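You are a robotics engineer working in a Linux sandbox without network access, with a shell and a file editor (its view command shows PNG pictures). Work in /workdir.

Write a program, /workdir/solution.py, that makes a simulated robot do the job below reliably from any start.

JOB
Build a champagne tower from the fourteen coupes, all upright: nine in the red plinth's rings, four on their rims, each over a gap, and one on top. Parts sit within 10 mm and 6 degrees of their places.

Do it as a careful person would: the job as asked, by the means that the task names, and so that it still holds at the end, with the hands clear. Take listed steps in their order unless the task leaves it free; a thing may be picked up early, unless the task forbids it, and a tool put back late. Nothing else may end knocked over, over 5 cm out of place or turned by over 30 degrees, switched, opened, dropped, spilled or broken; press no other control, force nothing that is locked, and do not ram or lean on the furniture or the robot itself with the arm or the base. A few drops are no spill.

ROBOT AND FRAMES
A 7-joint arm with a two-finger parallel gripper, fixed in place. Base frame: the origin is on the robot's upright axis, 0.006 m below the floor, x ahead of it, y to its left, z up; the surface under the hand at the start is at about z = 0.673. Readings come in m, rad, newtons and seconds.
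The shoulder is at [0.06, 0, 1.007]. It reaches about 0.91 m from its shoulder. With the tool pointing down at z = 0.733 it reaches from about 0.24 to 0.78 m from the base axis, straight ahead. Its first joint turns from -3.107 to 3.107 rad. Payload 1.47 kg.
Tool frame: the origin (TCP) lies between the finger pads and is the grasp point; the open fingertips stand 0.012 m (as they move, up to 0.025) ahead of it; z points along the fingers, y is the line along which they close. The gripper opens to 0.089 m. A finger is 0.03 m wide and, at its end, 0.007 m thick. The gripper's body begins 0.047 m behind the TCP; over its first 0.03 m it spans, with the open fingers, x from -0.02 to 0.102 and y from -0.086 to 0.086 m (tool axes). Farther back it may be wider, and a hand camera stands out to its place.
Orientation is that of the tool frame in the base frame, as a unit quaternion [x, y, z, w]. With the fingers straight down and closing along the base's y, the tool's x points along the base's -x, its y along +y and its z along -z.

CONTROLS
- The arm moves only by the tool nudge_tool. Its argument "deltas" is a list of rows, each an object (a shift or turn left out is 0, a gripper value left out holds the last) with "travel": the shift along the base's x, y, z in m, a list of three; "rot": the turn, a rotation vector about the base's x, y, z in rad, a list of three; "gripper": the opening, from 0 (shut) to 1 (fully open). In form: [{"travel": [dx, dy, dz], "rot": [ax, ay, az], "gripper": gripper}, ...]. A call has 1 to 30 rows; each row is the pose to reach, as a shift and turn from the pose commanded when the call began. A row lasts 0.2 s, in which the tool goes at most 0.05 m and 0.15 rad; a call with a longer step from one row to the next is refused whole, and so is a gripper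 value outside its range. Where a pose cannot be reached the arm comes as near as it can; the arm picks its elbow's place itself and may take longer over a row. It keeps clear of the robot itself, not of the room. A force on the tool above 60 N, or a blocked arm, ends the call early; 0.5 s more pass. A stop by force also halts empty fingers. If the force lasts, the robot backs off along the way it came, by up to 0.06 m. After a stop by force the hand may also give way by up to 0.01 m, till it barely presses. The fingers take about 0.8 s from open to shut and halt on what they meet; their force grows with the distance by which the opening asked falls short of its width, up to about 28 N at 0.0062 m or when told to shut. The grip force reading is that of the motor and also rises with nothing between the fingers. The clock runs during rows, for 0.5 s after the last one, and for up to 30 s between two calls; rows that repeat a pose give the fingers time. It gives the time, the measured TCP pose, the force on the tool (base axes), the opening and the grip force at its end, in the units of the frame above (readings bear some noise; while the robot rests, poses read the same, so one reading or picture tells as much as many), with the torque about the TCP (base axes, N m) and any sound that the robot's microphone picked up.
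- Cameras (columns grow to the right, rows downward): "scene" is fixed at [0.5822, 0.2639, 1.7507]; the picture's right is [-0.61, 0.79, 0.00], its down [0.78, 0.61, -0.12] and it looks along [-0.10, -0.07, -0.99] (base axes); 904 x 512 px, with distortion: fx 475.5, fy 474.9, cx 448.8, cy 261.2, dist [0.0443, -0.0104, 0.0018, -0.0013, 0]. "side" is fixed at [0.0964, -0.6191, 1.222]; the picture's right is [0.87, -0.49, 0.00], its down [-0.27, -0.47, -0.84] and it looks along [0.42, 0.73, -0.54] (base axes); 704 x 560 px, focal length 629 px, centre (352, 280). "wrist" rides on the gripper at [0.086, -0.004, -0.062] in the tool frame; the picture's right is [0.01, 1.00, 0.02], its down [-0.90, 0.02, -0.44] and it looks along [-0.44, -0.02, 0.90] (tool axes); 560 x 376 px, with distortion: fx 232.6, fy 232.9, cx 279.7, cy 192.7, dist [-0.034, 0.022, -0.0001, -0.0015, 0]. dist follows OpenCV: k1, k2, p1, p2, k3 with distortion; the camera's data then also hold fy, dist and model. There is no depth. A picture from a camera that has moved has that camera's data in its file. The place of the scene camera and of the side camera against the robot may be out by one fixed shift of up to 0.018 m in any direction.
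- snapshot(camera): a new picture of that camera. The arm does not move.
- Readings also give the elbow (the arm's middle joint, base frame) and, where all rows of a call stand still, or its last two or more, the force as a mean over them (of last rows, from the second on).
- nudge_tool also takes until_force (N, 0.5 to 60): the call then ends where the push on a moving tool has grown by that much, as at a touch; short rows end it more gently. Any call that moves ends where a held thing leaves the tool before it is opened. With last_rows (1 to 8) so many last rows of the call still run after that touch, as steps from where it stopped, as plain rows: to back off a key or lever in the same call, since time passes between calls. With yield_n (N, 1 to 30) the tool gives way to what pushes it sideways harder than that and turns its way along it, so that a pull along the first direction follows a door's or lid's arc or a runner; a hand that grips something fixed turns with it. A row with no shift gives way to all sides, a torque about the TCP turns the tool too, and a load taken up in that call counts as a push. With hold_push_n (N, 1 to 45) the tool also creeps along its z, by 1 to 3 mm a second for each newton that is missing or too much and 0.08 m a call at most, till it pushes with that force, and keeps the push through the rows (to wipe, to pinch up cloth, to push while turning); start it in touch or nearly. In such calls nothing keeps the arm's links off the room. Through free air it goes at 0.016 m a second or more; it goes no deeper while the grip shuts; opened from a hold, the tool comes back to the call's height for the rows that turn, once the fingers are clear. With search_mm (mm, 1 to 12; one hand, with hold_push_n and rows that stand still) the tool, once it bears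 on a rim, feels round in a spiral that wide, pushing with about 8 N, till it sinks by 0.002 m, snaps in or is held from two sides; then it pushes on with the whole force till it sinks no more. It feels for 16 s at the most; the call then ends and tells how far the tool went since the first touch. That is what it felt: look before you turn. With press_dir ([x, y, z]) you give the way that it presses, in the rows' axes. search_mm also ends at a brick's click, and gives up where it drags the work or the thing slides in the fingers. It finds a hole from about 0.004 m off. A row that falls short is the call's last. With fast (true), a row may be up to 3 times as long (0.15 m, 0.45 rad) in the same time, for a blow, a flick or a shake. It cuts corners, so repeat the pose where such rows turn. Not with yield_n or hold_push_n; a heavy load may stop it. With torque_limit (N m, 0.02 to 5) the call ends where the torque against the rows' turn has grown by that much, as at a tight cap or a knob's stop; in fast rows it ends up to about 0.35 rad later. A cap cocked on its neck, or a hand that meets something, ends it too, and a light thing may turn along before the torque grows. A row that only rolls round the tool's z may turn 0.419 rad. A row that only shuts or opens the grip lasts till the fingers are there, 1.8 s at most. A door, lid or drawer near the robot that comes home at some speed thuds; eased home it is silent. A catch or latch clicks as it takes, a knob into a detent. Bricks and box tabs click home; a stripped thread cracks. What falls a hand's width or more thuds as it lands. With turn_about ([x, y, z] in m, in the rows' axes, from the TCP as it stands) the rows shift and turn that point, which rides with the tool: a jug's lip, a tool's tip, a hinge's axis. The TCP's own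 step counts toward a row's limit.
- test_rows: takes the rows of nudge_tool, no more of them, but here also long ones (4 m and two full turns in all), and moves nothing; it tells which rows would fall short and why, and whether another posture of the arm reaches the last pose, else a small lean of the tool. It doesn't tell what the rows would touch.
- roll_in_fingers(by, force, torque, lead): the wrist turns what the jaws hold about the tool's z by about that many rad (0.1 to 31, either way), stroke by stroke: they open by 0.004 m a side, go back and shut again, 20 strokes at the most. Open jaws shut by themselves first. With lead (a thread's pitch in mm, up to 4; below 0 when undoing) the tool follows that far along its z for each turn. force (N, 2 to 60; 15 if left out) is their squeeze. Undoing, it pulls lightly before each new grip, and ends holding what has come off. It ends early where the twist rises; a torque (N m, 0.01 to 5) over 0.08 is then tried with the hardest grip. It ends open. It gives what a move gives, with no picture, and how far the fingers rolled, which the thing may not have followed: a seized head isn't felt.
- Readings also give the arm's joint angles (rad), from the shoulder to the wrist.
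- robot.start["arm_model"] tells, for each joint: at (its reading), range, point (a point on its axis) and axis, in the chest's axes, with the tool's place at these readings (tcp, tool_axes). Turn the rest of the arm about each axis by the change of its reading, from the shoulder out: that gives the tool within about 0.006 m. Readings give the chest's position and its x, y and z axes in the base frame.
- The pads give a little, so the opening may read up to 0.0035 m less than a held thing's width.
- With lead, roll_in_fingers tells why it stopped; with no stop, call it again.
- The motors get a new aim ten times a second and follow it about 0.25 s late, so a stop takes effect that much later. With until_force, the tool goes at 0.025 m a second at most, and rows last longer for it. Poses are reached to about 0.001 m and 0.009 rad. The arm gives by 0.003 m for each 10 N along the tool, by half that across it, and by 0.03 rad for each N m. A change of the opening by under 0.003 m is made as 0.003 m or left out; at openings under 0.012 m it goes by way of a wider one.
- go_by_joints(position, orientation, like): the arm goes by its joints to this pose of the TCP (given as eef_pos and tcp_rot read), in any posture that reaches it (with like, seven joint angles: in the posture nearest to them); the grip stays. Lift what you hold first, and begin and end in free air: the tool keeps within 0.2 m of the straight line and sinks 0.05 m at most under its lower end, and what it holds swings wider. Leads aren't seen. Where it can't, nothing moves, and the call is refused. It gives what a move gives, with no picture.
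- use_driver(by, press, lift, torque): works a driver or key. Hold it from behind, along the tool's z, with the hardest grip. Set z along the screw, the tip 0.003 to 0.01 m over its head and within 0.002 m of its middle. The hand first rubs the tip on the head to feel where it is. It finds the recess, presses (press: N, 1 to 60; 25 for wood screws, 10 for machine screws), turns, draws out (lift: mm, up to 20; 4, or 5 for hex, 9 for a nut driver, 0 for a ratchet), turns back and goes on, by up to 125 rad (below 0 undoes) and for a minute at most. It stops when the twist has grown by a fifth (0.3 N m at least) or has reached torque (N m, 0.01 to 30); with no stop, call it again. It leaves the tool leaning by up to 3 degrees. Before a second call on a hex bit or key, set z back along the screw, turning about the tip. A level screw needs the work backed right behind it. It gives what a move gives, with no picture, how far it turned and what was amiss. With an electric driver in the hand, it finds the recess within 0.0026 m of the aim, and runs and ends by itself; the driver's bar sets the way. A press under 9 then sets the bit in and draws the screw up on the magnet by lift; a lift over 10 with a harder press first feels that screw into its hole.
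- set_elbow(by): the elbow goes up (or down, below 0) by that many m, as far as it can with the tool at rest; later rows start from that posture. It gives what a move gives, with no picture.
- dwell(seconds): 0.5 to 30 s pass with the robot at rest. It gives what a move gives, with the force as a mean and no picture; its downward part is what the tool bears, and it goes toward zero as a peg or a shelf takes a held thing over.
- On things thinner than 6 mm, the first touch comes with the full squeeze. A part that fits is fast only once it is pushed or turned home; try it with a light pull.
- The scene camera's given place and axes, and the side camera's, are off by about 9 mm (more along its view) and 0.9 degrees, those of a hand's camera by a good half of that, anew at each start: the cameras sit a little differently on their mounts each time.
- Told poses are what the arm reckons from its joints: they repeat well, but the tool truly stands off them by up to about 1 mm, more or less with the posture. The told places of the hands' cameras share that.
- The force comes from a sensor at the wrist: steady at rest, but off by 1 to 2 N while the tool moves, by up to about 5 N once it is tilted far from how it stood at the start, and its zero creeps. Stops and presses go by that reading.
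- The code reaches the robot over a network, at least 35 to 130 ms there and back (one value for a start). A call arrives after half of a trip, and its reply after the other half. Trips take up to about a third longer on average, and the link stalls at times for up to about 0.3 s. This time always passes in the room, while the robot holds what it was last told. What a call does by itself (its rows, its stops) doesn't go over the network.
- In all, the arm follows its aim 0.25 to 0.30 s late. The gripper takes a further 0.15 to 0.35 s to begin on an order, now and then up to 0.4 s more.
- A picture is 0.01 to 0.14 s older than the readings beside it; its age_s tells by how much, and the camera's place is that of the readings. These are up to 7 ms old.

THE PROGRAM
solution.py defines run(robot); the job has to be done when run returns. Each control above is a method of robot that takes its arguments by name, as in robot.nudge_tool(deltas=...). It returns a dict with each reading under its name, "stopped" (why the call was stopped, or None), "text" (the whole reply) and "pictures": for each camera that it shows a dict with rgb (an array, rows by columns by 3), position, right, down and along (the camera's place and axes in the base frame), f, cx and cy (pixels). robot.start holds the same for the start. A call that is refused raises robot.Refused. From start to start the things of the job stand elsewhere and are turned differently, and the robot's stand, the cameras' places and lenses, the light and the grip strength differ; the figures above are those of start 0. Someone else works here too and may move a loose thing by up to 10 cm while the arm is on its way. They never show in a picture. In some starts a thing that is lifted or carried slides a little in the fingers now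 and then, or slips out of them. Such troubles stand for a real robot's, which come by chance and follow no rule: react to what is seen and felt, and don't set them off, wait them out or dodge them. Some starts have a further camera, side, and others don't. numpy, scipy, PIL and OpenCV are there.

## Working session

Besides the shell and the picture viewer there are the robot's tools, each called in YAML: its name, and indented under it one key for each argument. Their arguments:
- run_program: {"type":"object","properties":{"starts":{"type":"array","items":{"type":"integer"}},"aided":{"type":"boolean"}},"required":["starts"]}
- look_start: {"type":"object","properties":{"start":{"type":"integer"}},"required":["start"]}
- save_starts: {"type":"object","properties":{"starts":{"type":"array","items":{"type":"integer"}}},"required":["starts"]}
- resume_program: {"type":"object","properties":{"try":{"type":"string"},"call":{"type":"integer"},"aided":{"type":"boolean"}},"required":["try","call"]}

Start 0 reads:
time: 0.0
eef_pos: [0.4752, 0.2212, 1.0166]
tcp_rot: [0.0, 1.0, 0.0, 0.0]
ft_force: [0.0, 0.0, 0.0]
moment: [0.0, 0.0, 0.0]
opening: 0.0888
grip_force: 0.0
joint angles: [0.483, -0.023, 0.007, 1.923, 0.0, 1.241, -2.651]
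elbow: [0.1, 0.022, 1.301]
chest position: [0.0001, 0.0, 1.007]
chest axes: [[1.0, -0.0004, 0.0], [0.0004, 1.0, 0.0], [0.0, 0.0, 1.0]]
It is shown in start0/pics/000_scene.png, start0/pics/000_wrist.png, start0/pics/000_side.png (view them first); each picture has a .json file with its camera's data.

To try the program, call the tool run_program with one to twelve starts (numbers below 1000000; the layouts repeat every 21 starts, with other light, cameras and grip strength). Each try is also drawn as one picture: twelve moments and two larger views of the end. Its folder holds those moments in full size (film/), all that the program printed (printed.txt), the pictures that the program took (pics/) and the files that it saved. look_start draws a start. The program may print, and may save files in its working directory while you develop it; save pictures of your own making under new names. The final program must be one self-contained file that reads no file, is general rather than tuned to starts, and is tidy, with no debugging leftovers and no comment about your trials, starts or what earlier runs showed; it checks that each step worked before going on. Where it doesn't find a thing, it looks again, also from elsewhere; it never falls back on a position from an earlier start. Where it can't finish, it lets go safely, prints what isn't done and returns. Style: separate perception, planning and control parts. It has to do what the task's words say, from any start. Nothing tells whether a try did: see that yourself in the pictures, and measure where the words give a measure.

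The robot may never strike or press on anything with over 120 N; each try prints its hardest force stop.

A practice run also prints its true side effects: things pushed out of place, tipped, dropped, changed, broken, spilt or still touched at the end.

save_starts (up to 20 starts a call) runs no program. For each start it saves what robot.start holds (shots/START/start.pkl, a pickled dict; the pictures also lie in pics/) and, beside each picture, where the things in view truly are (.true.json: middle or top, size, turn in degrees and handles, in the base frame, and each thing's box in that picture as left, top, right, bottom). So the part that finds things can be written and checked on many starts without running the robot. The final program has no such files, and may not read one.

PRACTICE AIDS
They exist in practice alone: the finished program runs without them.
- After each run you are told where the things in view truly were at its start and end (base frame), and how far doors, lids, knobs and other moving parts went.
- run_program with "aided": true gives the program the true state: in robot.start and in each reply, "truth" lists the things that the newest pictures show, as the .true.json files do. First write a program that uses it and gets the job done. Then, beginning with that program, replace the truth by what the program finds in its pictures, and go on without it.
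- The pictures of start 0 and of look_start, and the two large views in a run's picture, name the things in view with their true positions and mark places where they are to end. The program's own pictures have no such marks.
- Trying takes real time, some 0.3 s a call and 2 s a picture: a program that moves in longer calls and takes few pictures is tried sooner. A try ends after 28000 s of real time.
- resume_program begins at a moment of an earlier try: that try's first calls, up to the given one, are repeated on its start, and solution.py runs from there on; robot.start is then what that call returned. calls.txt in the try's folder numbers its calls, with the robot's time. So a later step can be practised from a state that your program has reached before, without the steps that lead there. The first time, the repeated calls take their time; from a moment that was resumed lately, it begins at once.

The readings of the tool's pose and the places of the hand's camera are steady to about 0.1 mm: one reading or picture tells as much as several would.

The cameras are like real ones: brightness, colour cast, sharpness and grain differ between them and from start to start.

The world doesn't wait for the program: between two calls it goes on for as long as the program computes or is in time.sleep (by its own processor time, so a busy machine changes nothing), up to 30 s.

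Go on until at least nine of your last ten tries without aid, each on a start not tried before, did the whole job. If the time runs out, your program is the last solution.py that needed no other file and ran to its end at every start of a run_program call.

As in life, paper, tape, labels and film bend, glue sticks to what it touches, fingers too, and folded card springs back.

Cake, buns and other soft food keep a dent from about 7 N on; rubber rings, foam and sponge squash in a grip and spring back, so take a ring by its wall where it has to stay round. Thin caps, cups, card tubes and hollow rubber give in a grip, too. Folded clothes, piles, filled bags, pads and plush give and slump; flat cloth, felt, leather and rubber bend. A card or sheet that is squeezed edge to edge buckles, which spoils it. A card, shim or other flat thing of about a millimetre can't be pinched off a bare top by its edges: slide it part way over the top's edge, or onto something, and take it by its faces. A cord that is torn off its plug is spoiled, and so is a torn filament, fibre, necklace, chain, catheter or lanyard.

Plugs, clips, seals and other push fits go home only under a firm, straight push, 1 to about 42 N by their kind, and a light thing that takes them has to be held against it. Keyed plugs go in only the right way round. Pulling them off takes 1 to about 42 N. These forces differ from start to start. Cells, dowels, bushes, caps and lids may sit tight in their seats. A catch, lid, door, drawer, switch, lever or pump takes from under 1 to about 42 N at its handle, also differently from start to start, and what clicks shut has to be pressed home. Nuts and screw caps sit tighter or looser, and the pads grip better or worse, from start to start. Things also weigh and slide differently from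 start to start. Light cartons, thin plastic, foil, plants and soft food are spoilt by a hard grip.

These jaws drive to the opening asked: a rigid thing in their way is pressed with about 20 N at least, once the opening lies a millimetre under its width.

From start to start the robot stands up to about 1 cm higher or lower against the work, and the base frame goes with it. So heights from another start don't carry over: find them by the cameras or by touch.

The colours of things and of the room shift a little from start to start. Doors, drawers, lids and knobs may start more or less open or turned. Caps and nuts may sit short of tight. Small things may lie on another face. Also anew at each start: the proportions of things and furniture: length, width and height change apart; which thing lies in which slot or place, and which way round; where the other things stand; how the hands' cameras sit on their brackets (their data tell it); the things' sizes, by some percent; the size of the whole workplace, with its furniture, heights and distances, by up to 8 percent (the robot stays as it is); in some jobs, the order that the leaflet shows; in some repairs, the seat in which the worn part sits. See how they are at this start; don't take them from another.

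```bash
cd /workdir; ls -laR . | head -50; cat start0/pics/*.json; nproc; python3 -c "import cv2,scipy,numpy;print(cv2.__version__,scipy.__version__,numpy.__version__)"
```

```text
.:
total 16
drwxr-xr-x  4 agent agent 4096 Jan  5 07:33 .
drwxr-xr-x 22 root  root  4096 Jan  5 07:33 ..
drwxr-xr-x  2 agent agent 4096 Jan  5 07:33 pics
drwxr-xr-x  3 agent agent 4096 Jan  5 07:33 start0

./pics:
total 8
drwxr-xr-x 2 agent agent 4096 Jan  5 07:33 .
drwxr-xr-x 4 agent agent 4096 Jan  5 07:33 ..

./start0:
total 12
drwxr-xr-x 3 agent agent 4096 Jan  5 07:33 .
drwxr-xr-x 4 agent agent 4096 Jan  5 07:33 ..
drwxr-xr-x 2 agent agent 4096 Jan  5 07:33 pics

./start0/pics:
total 1384
drwxr-xr-x 2 agent agent   4096 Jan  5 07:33 .
drwxr-xr-x 3 agent agent   4096 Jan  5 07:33 ..
-rw-r--r-- 1 agent agent    274 Jan  1  1970 000_scene.json
-rw-r--r-- 1 agent agent 571611 Jan  1  1970 000_scene.png
-rw-r--r-- 1 agent agent    197 Jan  1  1970 000_side.json
-rw-r--r-- 1 agent agent 506181 Jan  1  1970 000_side.png
-rw-r--r-- 1 agent agent    277 Jan  1  1970 000_wrist.json
-rw-r--r-- 1 agent agent 313911 Jan  1  1970 000_wrist.png
{"position": [0.5822, 0.2639, 1.7507], "right": [-0.6131, 0.79, 0.0], "down": [0.7841, 0.6086, -0.122], "along": [-0.0964, -0.0748, -0.9925], "f": 475.5, "cx": 448.8, "cy": 261.2, "fy": 474.9, "dist": [0.0443, -0.0104, 0.0018, -0.0013, 0], "model": "radial", "age_s": 0.049}{"position": [0.0964, -0.6191, 1.222], "right": [0.869, -0.4947, 0.0], "down": [-0.2656, -0.4665, -0.8437], "along": [0.4174, 0.7332, -0.5368], "f": 628.7, "cx": 352.0, "cy": 280.0, "age_s": 0.032}{"position": [0.3888, 0.2177, 1.0785], "right": [-0.0087, 0.9997, -0.0261], "down": [0.8958, 0.0194, 0.444], "along": [0.4444, -0.0196, -0.8956], "f": 232.6, "cx": 279.7, "cy": 192.7, "fy": 232.9, "dist":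 [-0.034, 0.022, -0.0001, -0.0015, 0], "model": "radial", "age_s": 0.019}2
4.12.0 1.16.1 2.3.5
```

View /workdir/start0/pics/000_scene.png

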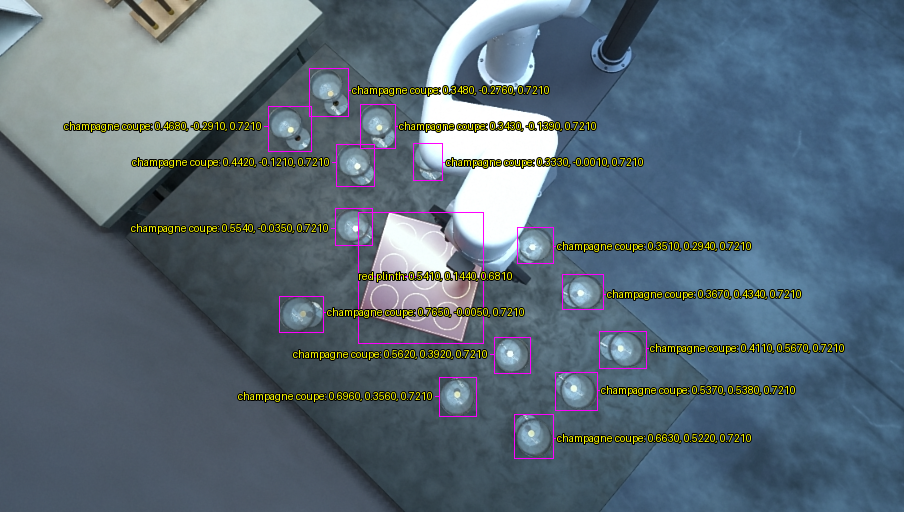

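View /workdir/start0/pics/000_wrist.png

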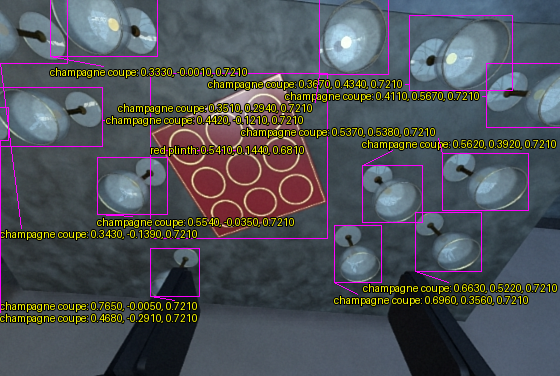

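View /workdir/start0/pics/000_side.png

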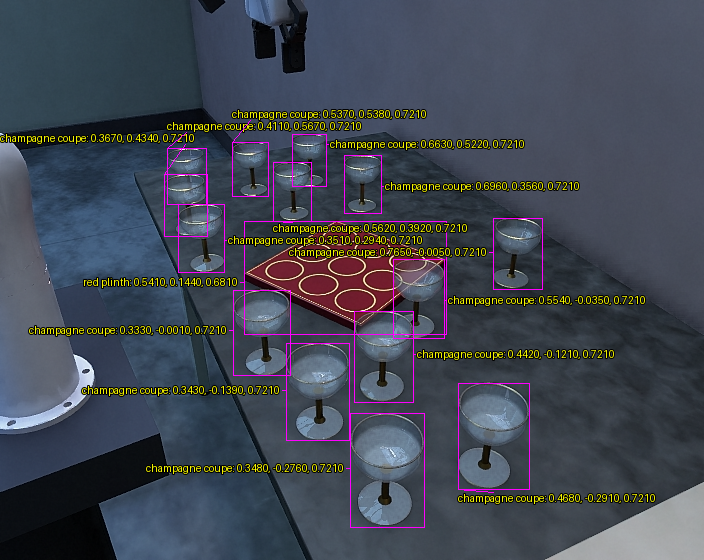

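save_starts:
  starts: [0,1,2,3,4,5,6,7,8,9,10,11,12,13,14,15,16,17,18,19]

```text
shots/0: start.pkl, pics/000_scene.true.json, pics/000_wrist.true.json, pics/000_side.true.json
shots/1: start.pkl, pics/000_scene.true.json, pics/000_wrist.true.json, pics/000_side.true.json
shots/2: start.pkl, pics/000_scene.true.json, pics/000_wrist.true.json, pics/000_side.true.json
shots/3: start.pkl, pics/000_scene.true.json, pics/000_wrist.true.json, pics/000_side.true.json
shots/4: start.pkl, pics/000_scene.true.json, pics/000_wrist.true.json, pics/000_side.true.json
shots/5: start.pkl, pics/000_scene.true.json, pics/000_wrist.true.json, pics/000_side.true.json
shots/6: start.pkl, pics/000_scene.true.json, pics/000_wrist.true.json, pics/000_side.true.json
shots/7: start.pkl, pics/000_scene.true.json, pics/000_wrist.true.json, pics/000_side.true.json
shots/8: start.pkl, pics/000_scene.true.json, pics/000_wrist.true.json, pics/000_side.true.json
shots/9: start.pkl, pics/000_scene.true.json, pics/000_wrist.true.json, pics/000_side.true.json
shots/10: start.pkl, pics/000_scene.true.json, pics/000_wrist.true.json, pics/000_side.true.json
shots/11: start.pkl, pics/000_scene.true.json, pics/000_wrist.true.json, pics/000_side.true.json
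shots/12: start.pkl, pics/000_scene.true.json, pics/000_wrist.true.json, pics/000_side.true.json
shots/13: start.pkl, pics/000_scene.true.json, pics/000_wrist.true.json, pics/000_side.true.json
shots/14: start.pkl, pics/000_scene.true.json, pics/000_wrist.true.json, pics/000_side.true.json
shots/15: start.pkl, pics/000_scene.true.json, pics/000_wrist.true.json, pics/000_side.true.json
shots/16: start.pkl, pics/000_scene.true.json, pics/000_wrist.true.json, pics/000_side.true.json
shots/17: start.pkl, pics/000_scene.true.json, pics/000_wrist.true.json, pics/000_side.true.json
shots/18: start.pkl, pics/000_scene.true.json, pics/000_wrist.true.json, pics/000_side.true.json
shots/19: start.pkl, pics/000_scene.true.json, pics/000_wrist.true.json, pics/000_side.true.json
```

```bash
cd /workdir; ls shots/0 shots/0/pics; cat shots/0/pics/000_scene.true.json; python3 -c "
import pickle
d=pickle.load(open('shots/0/start.pkl','rb'))
for k,v in d.items():
    if k!='pictures': print(k,':',v)
for k,v in d['pictures'].items(): print(k,{a:b for a,b in v.items() if a!='rgb'})
"
```

```text
shots/0:
pics
start.pkl

shots/0/pics:
000_scene.json
000_scene.png
000_scene.true.json
000_side.json
000_side.png
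000_side.true.json
000_wrist.json
000_wrist.png
000_wrist.true.json
{"time_s": 0.0, "things": [{"name": "red plinth", "centre": [0.541, 0.144, 0.681], "size": [0.24, 0.24, 0.016], "yaw": -68.0, "tilt": 0, "foot_top_z": [0.673, 0.689], "box": [358, 212, 483, 343]}, {"name": "champagne coupe", "centre": [0.367, 0.434, 0.721], "size": [0.071, 0.069, 0.095], "yaw": 71.0, "tilt": 0, "foot_top_z": [0.673, 0.768], "box": [562, 274, 603, 309]}, {"name": "champagne coupe", "centre": [0.333, -0.001, 0.721], "size": [0.071, 0.069, 0.095], "yaw": 6.0, "tilt": 0, "foot_top_z": [0.673, 0.768], "box": [413, 143, 442, 180]}, {"name": "champagne coupe", "centre": [0.663, 0.522, 0.721], "size": [0.071, 0.069, 0.095], "yaw": 85.0, "tilt": 0, "foot_top_z": [0.673, 0.768], "box": [514, 414, 553, 458]}, {"name": "champagne coupe", "centre": [0.348, -0.276, 0.721], "size": [0.071, 0.069, 0.095], "yaw": 10.0, "tilt": 0, "foot_top_z": [0.673, 0.768], "box": [309, 68, 348, 116]}, {"name": "champagne coupe", "centre": [0.562, 0.392, 0.721], "size": [0.071, 0.069, 0.095], "yaw": 117.0, "tilt": 0, "foot_top_z": [0.673, 0.768], "box": [494, 337, 530, 373]}, {"name": "champagne coupe", "centre": [0.554, -0.035, 0.721], "size": [0.071, 0.069, 0.095], "yaw": -92.0, "tilt": 0, "foot_top_z": [0.673, 0.768], "box": [335, 208, 372, 245]}, {"name": "champagne coupe", "centre": [0.411, 0.567, 0.721], "size": [0.071, 0.069, 0.095], "yaw": -172.0, "tilt": 0, "foot_top_z": [0.673, 0.768], "box": [599, 331, 646, 368]}, {"name": "champagne coupe", "centre": [0.343, -0.139, 0.721], "size": [0.071, 0.069, 0.095], "yaw": -160.0, "tilt": 0, "foot_top_z": [0.673, 0.768], "box": [360, 104, 395, 148]}, {"name": "champagne coupe", "centre": [0.351, 0.294, 0.721], "size": [0.071, 0.069, 0.095], "yaw": 108.0, "tilt": 0, "foot_top_z":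 [0.673, 0.768], "box": [517, 227, 553, 263]}, {"name": "champagne coupe", "centre": [0.442, -0.121, 0.721], "size": [0.071, 0.069, 0.095], "yaw": 21.0, "tilt": 0, "foot_top_z": [0.673, 0.768], "box": [336, 144, 374, 186]}, {"name": "champagne coupe", "centre": [0.696, 0.356, 0.721], "size": [0.071, 0.069, 0.095], "yaw": 76.0, "tilt": 0, "foot_top_z": [0.673, 0.768], "box": [439, 377, 476, 416]}, {"name": "champagne coupe", "centre": [0.765, -0.005, 0.721], "size": [0.071, 0.069, 0.095], "yaw": 167.0, "tilt": 0, "foot_top_z": [0.673, 0.768], "box": [279, 296, 323, 332]}, {"name": "champagne coupe", "centre": [0.537, 0.538, 0.721], "size": [0.071, 0.069, 0.095], "yaw": 163.0, "tilt": 0, "foot_top_z": [0.673, 0.768], "box": [555, 372, 597, 410]}, {"name": "champagne coupe", "centre": [0.468, -0.291, 0.721], "size": [0.071, 0.069, 0.095], "yaw": -67.0, "tilt": 0, "foot_top_z": [0.673, 0.768], "box": [268, 106, 311, 151]}]}stopped : None
text : time: 0.0
eef_pos: [0.4752, 0.2212, 1.0166]
tcp_rot: [0.0, 1.0, 0.0, 0.0]
ft_force: [0.0, 0.0, 0.0]
moment: [0.0, 0.0, 0.0]
opening: 0.0888
grip_force: 0.0
joint angles: [0.483, -0.023, 0.007, 1.923, 0.0, 1.241, -2.651]
elbow: [0.1, 0.022, 1.301]
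chest position: [0.0001, 0.0, 1.007]
chest axes: [[1.0, -0.0004, 0.0], [0.0004, 1.0, 0.0], [0.0, 0.0, 1.0]]
time : 0.0
eef_pos : [0.4752, 0.2212, 1.0166]
tcp_rot : [0.0, 1.0, 0.0, 0.0]
ft_force : [0.0, 0.0, 0.0]
moment : [0.0, 0.0, 0.0]
opening : 0.0888
grip_force : 0.0
joint angles : [0.483, -0.023, 0.007, 1.923, 0.0, 1.241, -2.651]
elbow : [0.1, 0.022, 1.301]
chest position : [0.0001, 0.0, 1.007]
chest axes : [[1.0, -0.0004, 0.0], [0.0004, 1.0, 0.0], [0.0, 0.0, 1.0]]
arm_model : {'at': [0.48258, -0.02321, 0.00768, 1.92405, 0.0, 1.2418, -2.65203], 'range': [[-3.05433, 3.05433], [-2.02458, 2.05949], [-3.05433, 3.05433], [-0.05236, 3.15905], [-3.05433, 3.05433], [-1.65806, 3.10669], [-3.05433, 3.05433]], 'point': [[0.06, 0.0, 0.0], [0.06, 0.0, 0.0], [0.054, -0.0031, 0.2929], [0.1003, 0.0216, 0.2941], [0.4083, 0.186, 0.2565], [0.4083, 0.186, 0.2565], [0.4753, 0.2217, 0.1594]], 'axis': [[0.0, 0.0, 1.0], [-0.4641, 0.8858, 0.0], [-0.0205, -0.0107, 0.9997], [-0.4709, 0.8822, -0.0002], [0.8346, 0.4455, -0.3241], [-0.4709, 0.8822, -0.0002], [-0.0008, -0.0006, -1.0]], 'slides': [False, False, False, False, False, False, False], 'tcp': [0.4751, 0.2216, 0.0096], 'tool_axes': [[-1.0, -0.0008, 0.0008], [-0.0008, 1.0, -0.0006], [-0.0008, -0.0006, -1.0]]}
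scene {'position': array([0.5822, 0.2639, 1.7507]), 'right': array([-0.6131,  0.79  ,  0.    ]), 'down': array([ 0.7841,  0.6086, -0.122 ]), 'along': array([-0.0964, -0.0748, -0.9925]), 'f': 475.5, 'cx': 448.8, 'cy': 261.2, 'fy': 474.9, 'dist': array([ 0.0443, -0.0104,  0.0018, -0.0013,  0.    ]), 'model': 'radial', 'age_s': 0.049}
wrist {'position': array([0.3888, 0.2177, 1.0785]), 'right': array([-0.0087,  0.9997, -0.0261]), 'down': array([0.8958, 0.0194, 0.444 ]), 'along': array([ 0.4444, -0.0196, -0.8956]), 'f': 232.6, 'cx': 279.7, 'cy': 192.7, 'fy': 232.9, 'dist': array([-0.034 ,  0.022 , -0.0001, -0.0015,  0.    ]), 'model': 'radial', 'age_s': 0.019}
side {'position': array([ 0.0964, -0.6191,  1.222 ]), 'right': array([ 0.869 , -0.4947,  0.    ]), 'down': array([-0.2656, -0.4665, -0.8437]), 'along': array([ 0.4174,  0.7332, -0.5368]), 'f': 628.7, 'cx': 352.0, 'cy': 280.0, 'age_s': 0.032}
```

```bash
cd /workdir; cat > survey.py <<'E'
import pickle,json,glob,numpy as np,cv2,sys
for s in range(21):
    try: d=pickle.load(open(f'shots/{s}/start.pkl','rb'))
    except: continue
    th={}
    for f in glob.glob(f'shots/{s}/pics/*.true.json'):
        for t in json.load(open(f))['things']:
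            th[(t['name'],tuple(t['centre']))]=t
    c=[t for t in th.values() if 'coupe' in t['name']]
    p=[t for t in th.values() if 'plinth' in t['name']][0]
    o=[t['name'] for t in th.values() if 'plinth' not in t['name'] and 'coupe' not in t['name']]
    P=np.array([t['centre'][:2] for t in c]); D=np.linalg.norm(P[:,None]-P[None],axis=2)+np.eye(len(P))
    r=np.linalg.norm(P-[0.06,0],axis=1)
    a=np.radians(p['yaw']);R=np.array([[np.cos(a),np.sin(a)],[-np.sin(a),np.cos(a)]])
    q=np.abs((P-p['centre'][:2])@R.T)-p['size'][0]/2
    dp=np.linalg.norm(np.maximum(q,0),axis=1).min()
    print(s,len(c),c[0]['size'],c[0]['foot_top_z'],'pl',p['centre'],p['size'],p['yaw'],'mind %.3f r %.2f-%.2f dpl %.3f'%(D.min(),r.min(),r.max(),dp),'x',P[:,0].min(),P[:,0].max(),'y',P[:,1].min(),P[:,1].max(),o)
    print('    ',d['eef_pos'],d['tcp_rot'],{k:(v['rgb'].shape[:2],v['f'],np.round(v['position'],2).tolist()) for k,v in d['pictures'].items()})
E
python3 survey.py
python3 -c "
import cv2,numpy as np
for cam in ['scene','wrist','side']:
    ims=[cv2.resize(cv2.imread(f'shots/{s}/pics/000_{cam}.png'),(480,300)) for s in range(20)]
    cv2.imwrite(f'm_{cam}.png',np.vstack([np.hstack(ims[i*4:i*4+4]) for i in range(5)]))
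"
```

```text
0 14 [0.071, 0.069, 0.095] [0.673, 0.768] pl [0.541, 0.144, 0.681] [0.24, 0.24, 0.016] -68.0 mind 0.101 r 0.27-0.80 dpl 0.051 x 0.333 0.765 y -0.291 0.567 []
     [0.4752, 0.2212, 1.0166] [0.0, 1.0, 0.0, 0.0] {'scene': ((512, 904), 475.5, [0.58, 0.26, 1.75]), 'wrist': ((376, 560), 232.6, [0.39, 0.22, 1.08]), 'side': ((560, 704), 628.7, [0.1, -0.62, 1.22])}
1 14 [0.083, 0.081, 0.113] [0.865, 0.978] pl [0.373, 0.244, 0.874] [0.281, 0.281, 0.019] 124.0 mind 0.103 r 0.31-0.72 dpl 0.059 x -0.066 0.77 y -0.084 0.673 []
     [0.3794, 0.0961, 1.158] [-0.001, 1.0, -0.001, -0.001] {'scene': ((512, 904), 593.6, [0.4, 0.44, 2.01]), 'wrist': ((376, 560), 235.1, [0.29, 0.1, 1.22]), 'side': ((560, 704), 694.4, [-0.36, 0.85, 1.3])}
2 14 [0.068, 0.067, 0.087] [0.612, 0.7] pl [0.529, 0.39, 0.62] [0.232, 0.232, 0.015] 114.0 mind 0.092 r 0.29-0.70 dpl 0.052 x 0.103 0.636 y -0.093 0.637 []
     [0.4582, 0.158, 0.9541] [0.002, 1.0, 0.001, 0.001] {'scene': ((512, 904), 616.7, [0.51, 0.33, 1.69]), 'wrist': ((376, 560), 234.4, [0.37, 0.16, 1.02]), 'side': ((560, 704), 686.1, [0.95, -0.35, 1.08])}
3 14 [0.086, 0.084, 0.097] [0.691, 0.789] pl [0.659, 0.19, 0.699] [0.291, 0.291, 0.016] 79.0 mind 0.105 r 0.35-0.84 dpl 0.057 x 0.356 0.722 y -0.32 0.72 []
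     [0.3466, 0.2609, 0.9536] [0.0, 1.0, 0.0, 0.0] {'scene': ((512, 904), 410.9, [0.62, 0.61, 1.81]), 'wrist': ((376, 560), 287.7, [0.25, 0.26, 1.01]), 'side': ((560, 704), 576.9, [0.46, -0.73, 1.28])}
4 14 [0.073, 0.071, 0.109] [0.775, 0.883] pl [0.473, 0.257, 0.784] [0.247, 0.247, 0.018] -79.0 mind 0.107 r 0.27-0.83 dpl 0.061 x 0.241 0.68 y -0.219 0.713 []
     [0.4124, 0.3051, 1.0827] [0.0, 1.0, 0.0, 0.0] {'scene': ((512, 904), 570.4, [0.6, 0.37, 1.89]), 'wrist': ((376, 560), 279.4, [0.32, 0.31, 1.15]), 'side': ((560, 704), 724.2, [0.66, 1.13, 1.24])}
5 14 [0.085, 0.083, 0.107] [0.823, 0.93] pl [0.609, 0.253, 0.832] [0.288, 0.288, 0.018] 98.0 mind 0.115 r 0.29-0.79 dpl 0.062 x 0.254 0.728 y -0.332 0.724 []
     [0.1956, 0.3688, 1.1666] [0.0, 1.0, 0.0, 0.0] {'scene': ((512, 904), 565.5, [0.76, 0.35, 1.94]), 'wrist': ((376, 560), 292.3, [0.11, 0.38, 1.23]), 'side': ((560, 704), 669.9, [0.44, -0.78, 1.26])}
6 14 [0.08, 0.078, 0.094] [0.703, 0.797] pl [0.507, 0.171, 0.71] [0.271, 0.271, 0.016] -87.0 mind 0.116 r 0.24-0.75 dpl 0.056 x 0.287 0.704 y -0.315 0.681 []
     [0.2496, 0.3761, 0.9998] [-0.001, 1.0, 0.0, 0.0] {'scene': ((512, 904), 706.1, [0.65, 0.27, 1.85]), 'wrist': ((376, 560), 268.7, [0.17, 0.37, 1.06]), 'side': ((560, 704), 769.3, [0.71, -0.75, 1.1])}
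7 14 [0.081, 0.079, 0.104] [0.815, 0.919] pl [0.474, 0.386, 0.824] [0.276, 0.276, 0.017] -143.0 mind 0.098 r 0.34-0.75 dpl 0.073 x 0.018 0.719 y -0.19 0.744 []
     [0.2444, 0.3158, 1.0812] [0.0, 1.0, 0.0, 0.0] {'scene': ((512, 904), 640.1, [0.7, 0.49, 1.92]), 'wrist': ((376, 560), 244.2, [0.16, 0.32, 1.14]), 'side': ((560, 704), 634.8, [0.79, -0.58, 1.34])}
8 14 [0.081, 0.079, 0.092] [0.793, 0.885] pl [0.454, 0.294, 0.8] [0.273, 0.273, 0.015] 1.0 mind 0.102 r 0.27-0.88 dpl 0.057 x 0.259 0.678 y -0.072 0.703 []
     [0.1784, 0.4771, 1.0984] [-0.001, 1.0, 0.0, 0.0] {'scene': ((512, 904), 585.1, [0.68, 0.42, 1.85]), 'wrist': ((376, 560), 260.9, [0.09, 0.48, 1.16]), 'side': ((560, 704), 769.3, [0.25, -0.56, 1.12])}
9 14 [0.086, 0.084, 0.091] [0.759, 0.851] pl [0.502, 0.137, 0.767] [0.29, 0.29, 0.015] -86.0 mind 0.099 r 0.23-0.83 dpl 0.060 x 0.268 0.758 y -0.307 0.633 []
     [0.2043, 0.3141, 1.0784] [0.0, 1.0, 0.0, 0.0] {'scene': ((512, 904), 429.6, [0.54, 0.13, 1.92]), 'wrist': ((376, 560), 260.9, [0.12, 0.32, 1.14]), 'side': ((560, 704), 683.1, [0.6, 1.11, 1.22])}
10 14 [0.068, 0.066, 0.094] [0.734, 0.828] pl [0.535, 0.001, 0.742] [0.23, 0.23, 0.016] -170.0 mind 0.095 r 0.30-0.69 dpl 0.062 x 0.238 0.649 y -0.427 0.476 []
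     [0.3697, -0.2784, 1.078] [0.001, 1.0, 0.001, 0.0] {'scene': ((512, 904), 485.5, [0.57, -0.02, 1.85]), 'wrist': ((376, 560), 251.2, [0.28, -0.28, 1.14]), 'side': ((560, 704), 616.4, [0.4, 0.92, 1.19])}
11 14 [0.078, 0.076, 0.102] [0.76, 0.862] pl [0.514, 0.233, 0.768] [0.263, 0.263, 0.017] -93.0 mind 0.111 r 0.30-0.84 dpl 0.053 x 0.291 0.733 y -0.199 0.699 []
     [0.4456, 0.1251, 1.0343] [0.0, 1.0, 0.001, 0.001] {'scene': ((512, 904), 556.0, [0.61, 0.27, 1.89]), 'wrist': ((376, 560), 240.0, [0.35, 0.12, 1.1]), 'side': ((560, 704), 578.4, [0.01, 1.07, 1.19])}
12 14 [0.082, 0.08, 0.115] [0.829, 0.944] pl [0.4, 0.165, 0.839] [0.278, 0.278, 0.019] 50.0 mind 0.107 r 0.26-0.72 dpl 0.055 x 0.014 0.75 y -0.17 0.615 []
     [0.433, 0.2985, 1.1533] [0.001, 1.0, 0.002, 0.001] {'scene': ((512, 904), 650.2, [0.62, 0.48, 1.91]), 'wrist': ((376, 560), 280.2, [0.34, 0.3, 1.22]), 'side': ((560, 704), 739.1, [1.15, -0.26, 1.31])}
13 14 [0.078, 0.076, 0.11] [0.787, 0.897] pl [0.463, 0.15, 0.796] [0.264, 0.264, 0.018] -90.0 mind 0.110 r 0.29-0.80 dpl 0.055 x 0.252 0.727 y -0.307 0.717 []
     [0.3242, 0.1614, 1.0907] [0.001, 1.0, 0.0, -0.001] {'scene': ((512, 904), 477.7, [0.33, 0.07, 1.97]), 'wrist': ((376, 560), 289.4, [0.23, 0.16, 1.15]), 'side': ((560, 704), 747.4, [0.89, 1.1, 1.18])}
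14 14 [0.071, 0.069, 0.097] [0.714, 0.812] pl [0.522, 0.263, 0.722] [0.241, 0.241, 0.016] -77.0 mind 0.104 r 0.32-0.85 dpl 0.064 x 0.312 0.711 y -0.24 0.689 []
     [0.2464, 0.3327, 1.0268] [0.0, 1.0, 0.001, 0.0] {'scene': ((512, 904), 478.3, [0.62, 0.32, 1.83]), 'wrist': ((376, 560), 284.6, [0.16, 0.34, 1.09]), 'side': ((560, 704), 643.2, [0.23, -0.62, 1.24])}
15 14 [0.078, 0.076, 0.091] [0.639, 0.73] pl [0.571, 0.158, 0.647] [0.262, 0.262, 0.015] -82.0 mind 0.091 r 0.36-0.79 dpl 0.049 x 0.388 0.743 y -0.298 0.621 []
     [0.3773, -0.2214, 0.9382] [0.001, 1.0, 0.001, 0.0] {'scene': ((512, 904), 720.3, [0.44, 0.13, 1.76]), 'wrist': ((376, 560), 277.7, [0.29, -0.22, 1.0]), 'side': ((560, 704), 595.0, [-0.2, 0.73, 1.09])}
16 14 [0.071, 0.069, 0.09] [0.791, 0.882] pl [0.491, 0.184, 0.799] [0.241, 0.241, 0.015] -48.0 mind 0.093 r 0.31-0.76 dpl 0.055 x 0.161 0.787 y -0.283 0.535 []
     [0.3846, 0.2808, 1.1182] [-0.001, 1.0, 0.0, 0.0] {'scene': ((512, 904), 692.2, [0.79, 0.34, 2.24]), 'wrist': ((376, 560), 284.7, [0.29, 0.28, 1.18]), 'side': ((560, 704), 636.6, [-0.21, 0.74, 1.33])}
17 14 [0.075, 0.073, 0.089] [0.764, 0.852] pl [0.348, 0.322, 0.771] [0.252, 0.252, 0.015] 46.0 mind 0.106 r 0.45-0.74 dpl 0.058 x 0.027 0.791 y -0.031 0.722 []
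     [0.1499, 0.4319, 1.0624] [0.001, 1.0, 0.0, 0.0] {'scene': ((512, 904), 585.7, [0.71, 0.4, 1.86]), 'wrist': ((376, 560), 288.4, [0.06, 0.44, 1.12]), 'side': ((560, 704), 769.3, [1.43, -0.41, 1.46])}
18 14 [0.088, 0.085, 0.099] [0.745, 0.843] pl [0.463, 0.01, 0.753] [0.296, 0.296, 0.016] -84.0 mind 0.102 r 0.18-0.71 dpl 0.059 x 0.236 0.722 y -0.516 0.549 []
     [0.46, -0.0536, 1.0598] [-0.001, 1.0, 0.0, 0.0] {'scene': ((512, 904), 449.7, [0.61, 0.39, 1.91]), 'wrist': ((376, 560), 291.8, [0.37, -0.05, 1.12]), 'side': ((560, 704), 738.6, [0.09, 0.97, 1.16])}
19 14 [0.09, 0.088, 0.11] [0.847, 0.957] pl [0.431, 0.109, 0.856] [0.305, 0.305, 0.018] -47.0 mind 0.111 r 0.21-0.83 dpl 0.062 x 0.024 0.884 y -0.275 0.526 []
     [0.3931, 0.0579, 1.1262] [0.0, 1.0, 0.0, 0.0] {'scene': ((512, 904), 495.9, [0.35, 0.4, 2.01]), 'wrist': ((376, 560), 267.7, [0.3, 0.05, 1.19]), 'side': ((560, 704), 675.3, [0.03, 1.03, 1.28])}
```

View /workdir/m_scene.png

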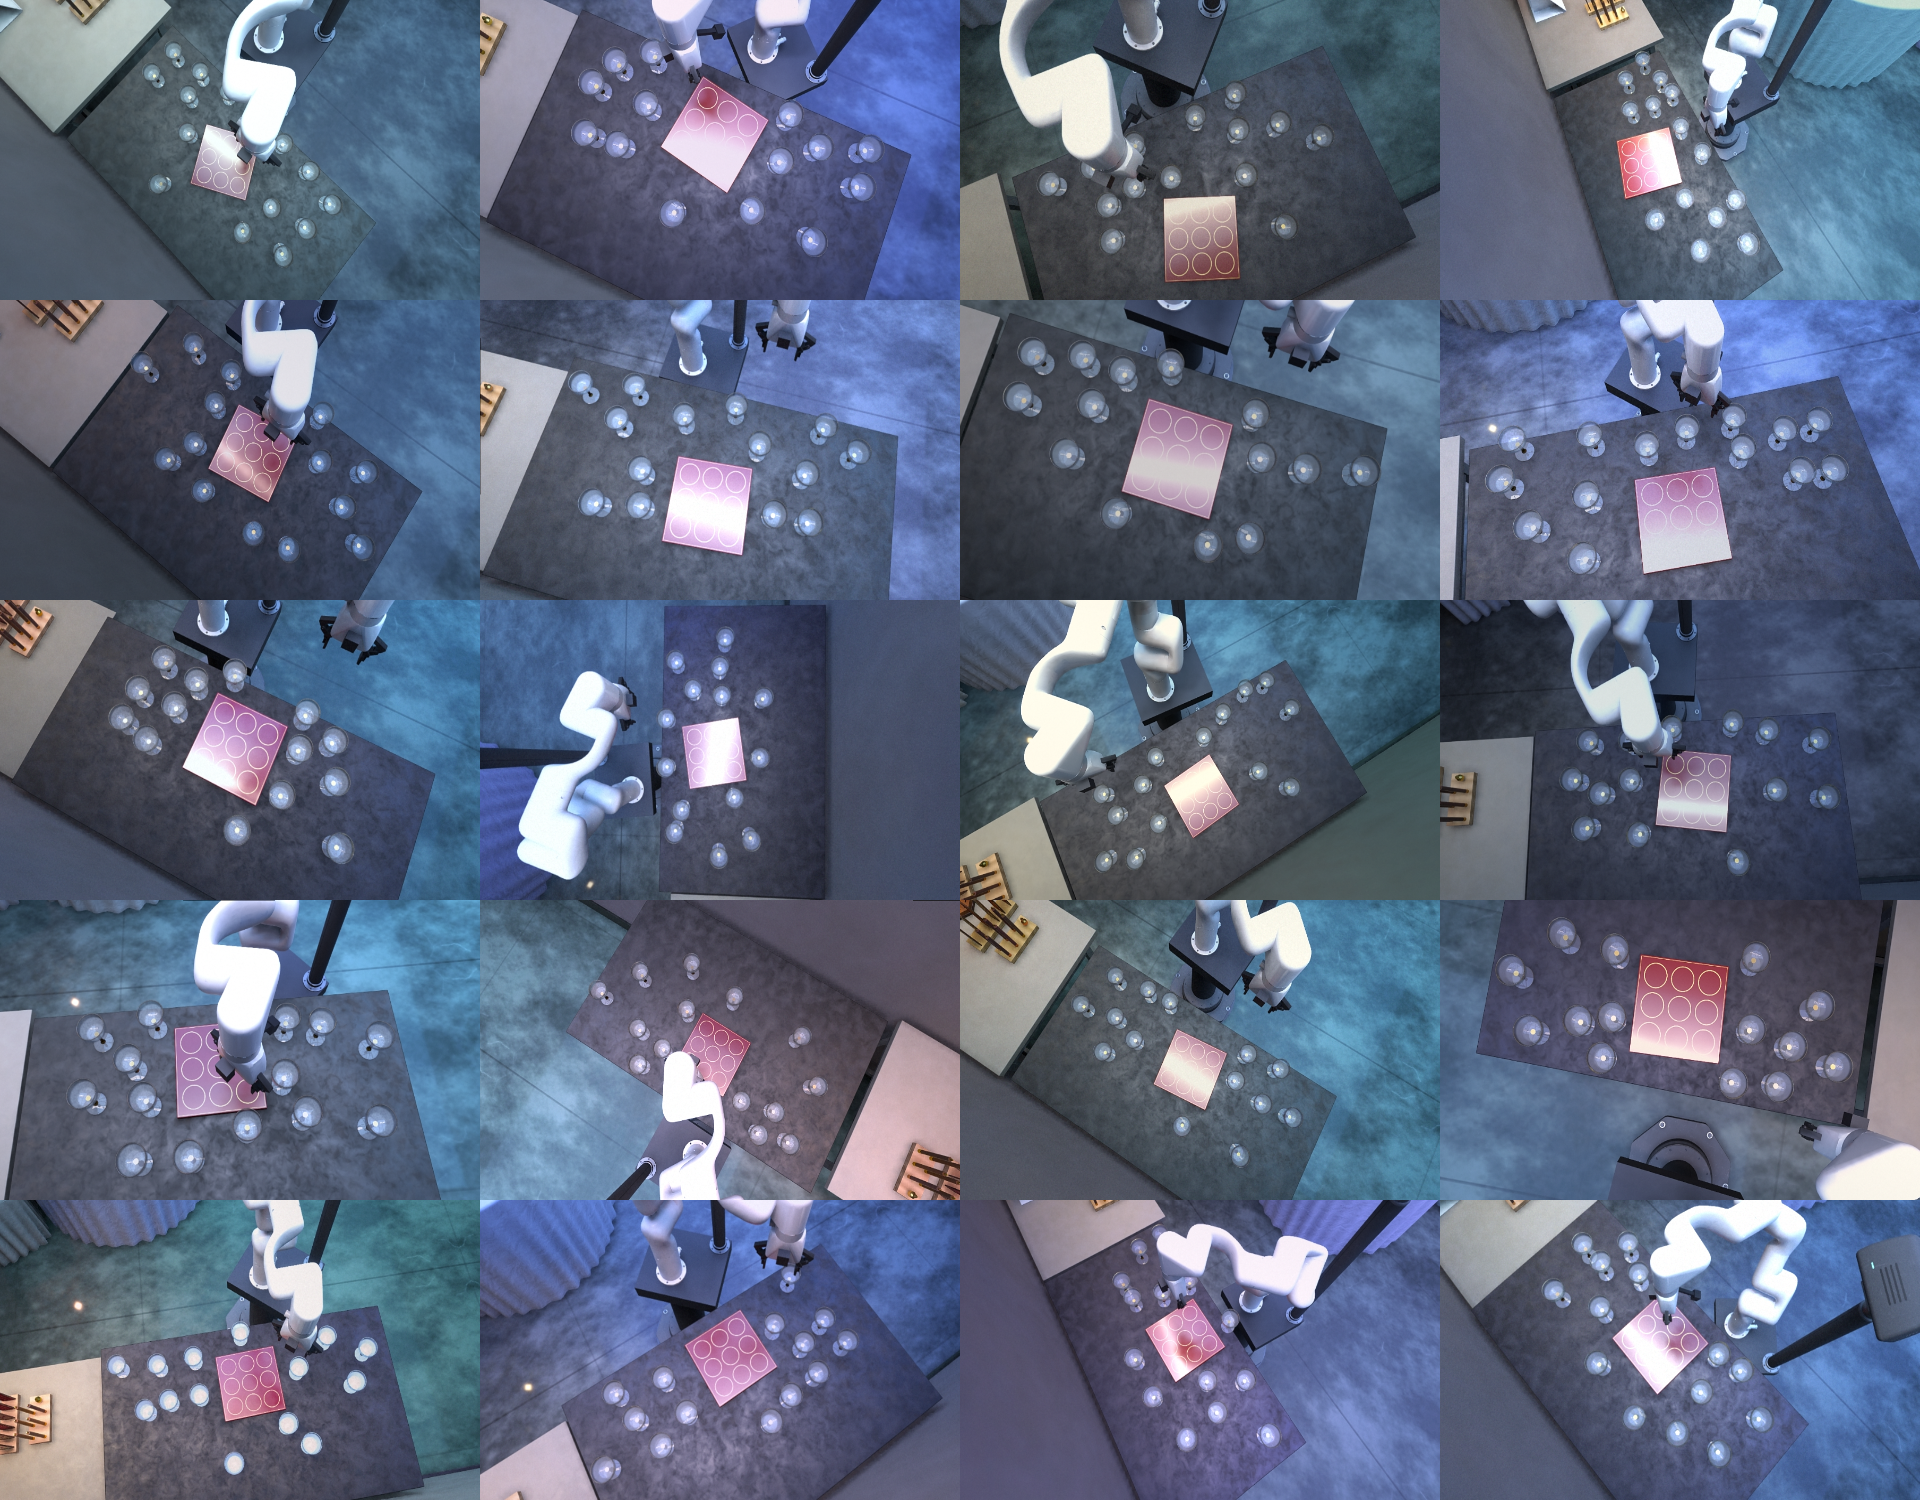

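View /workdir/m_wrist.png

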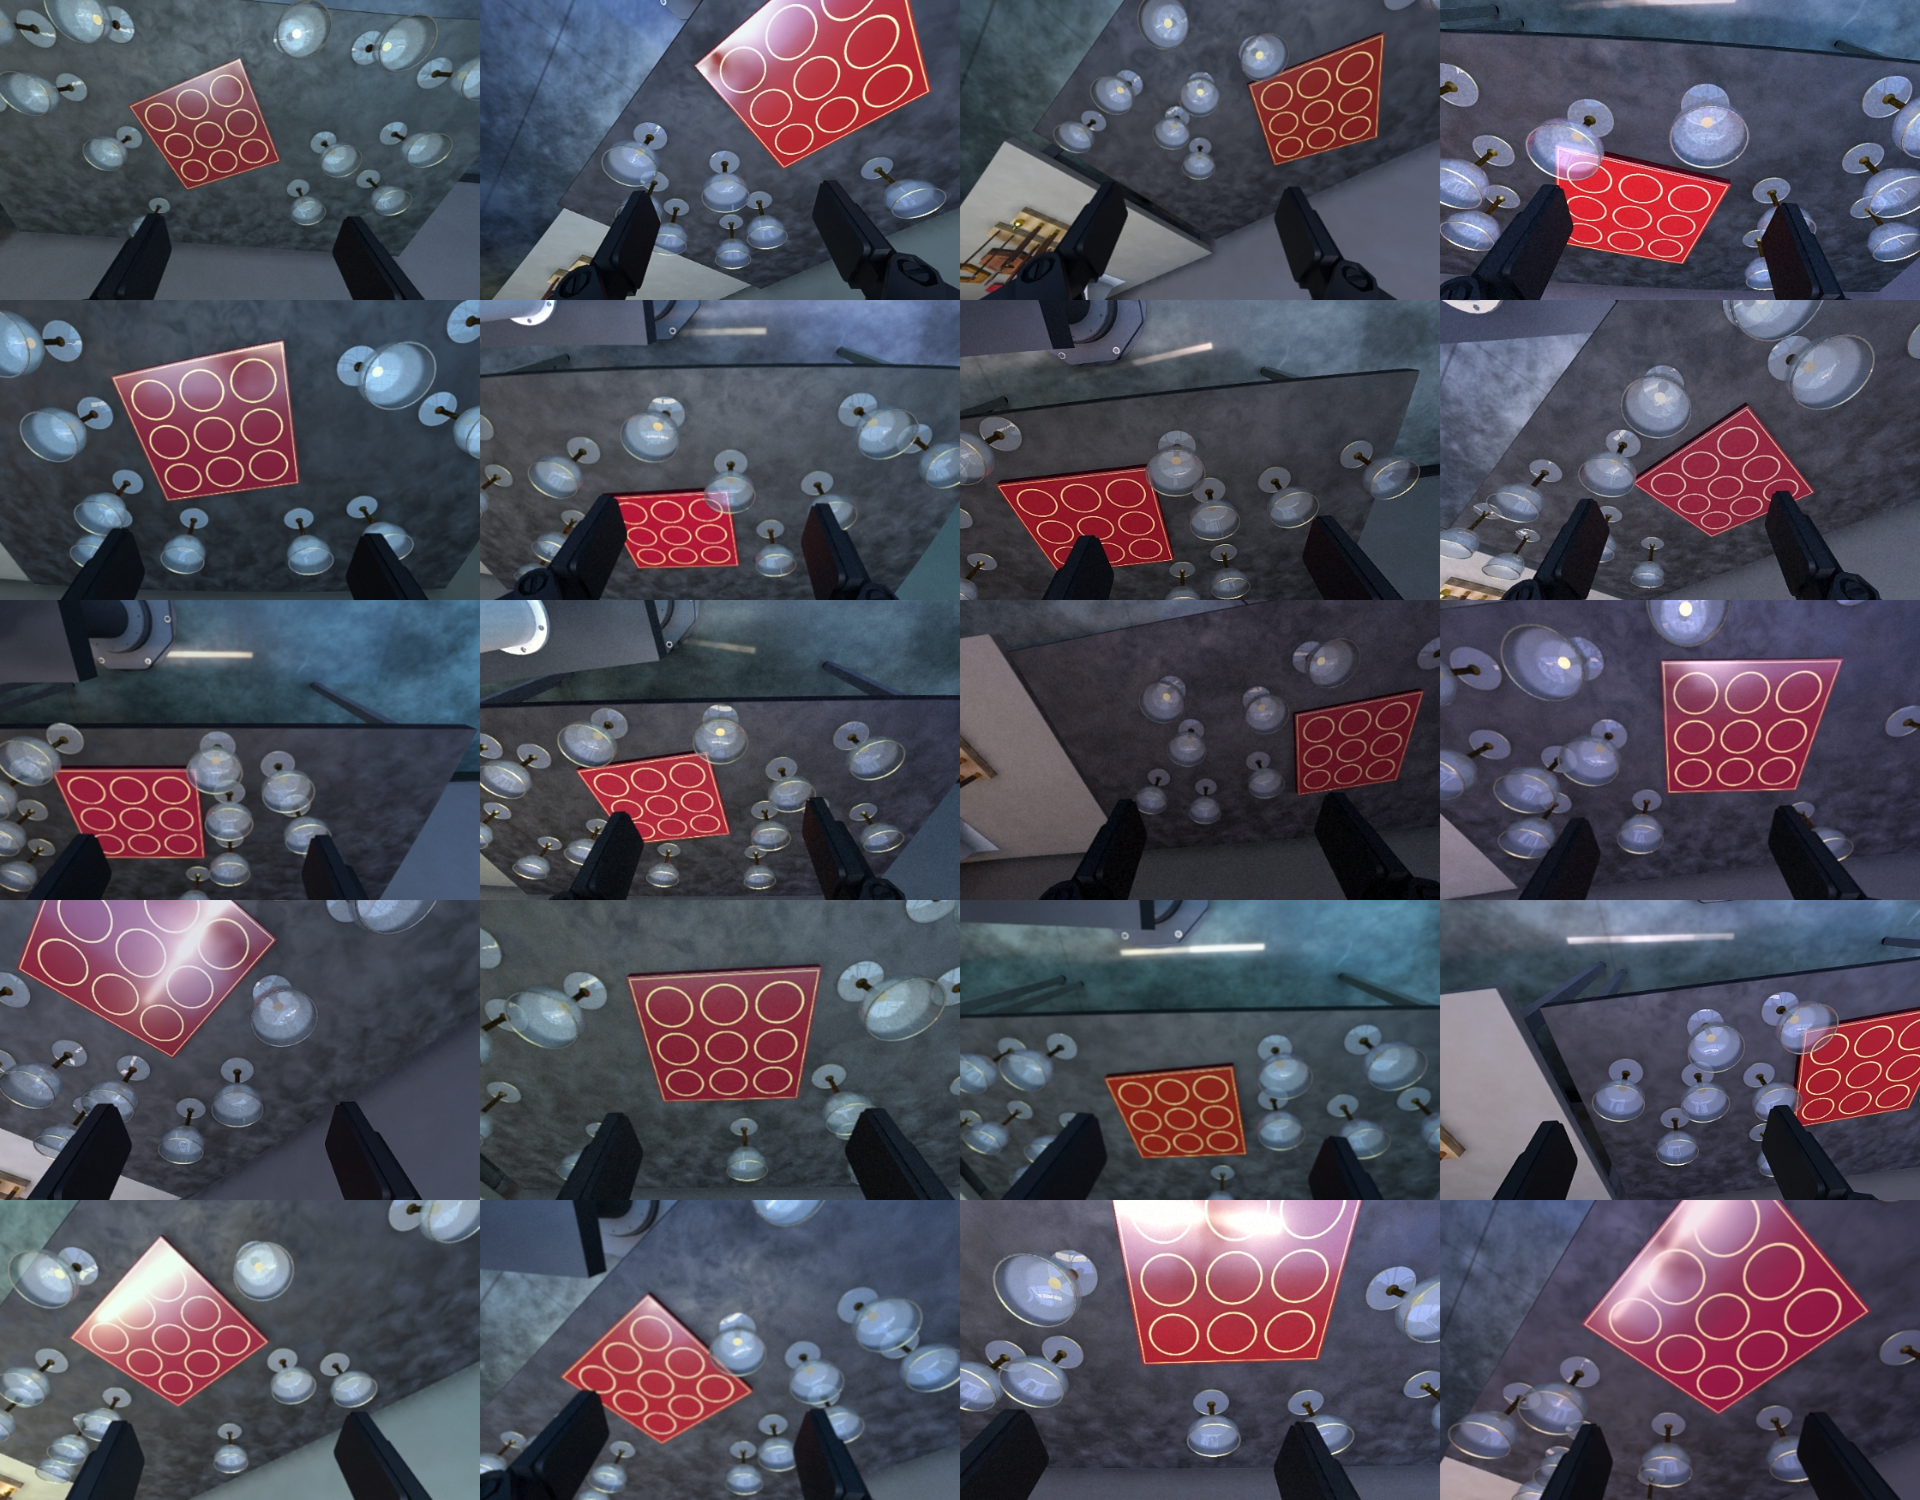

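```bash
cd /workdir; python3 -c "
import cv2,numpy as np
a=cv2.imread('shots/0/pics/000_side.png')[200:540,220:560]
cv2.imwrite('z.png',cv2.resize(a,None,fx=4,fy=4,interpolation=cv2.INTER_CUBIC))
"
```

```text
(no output)
```

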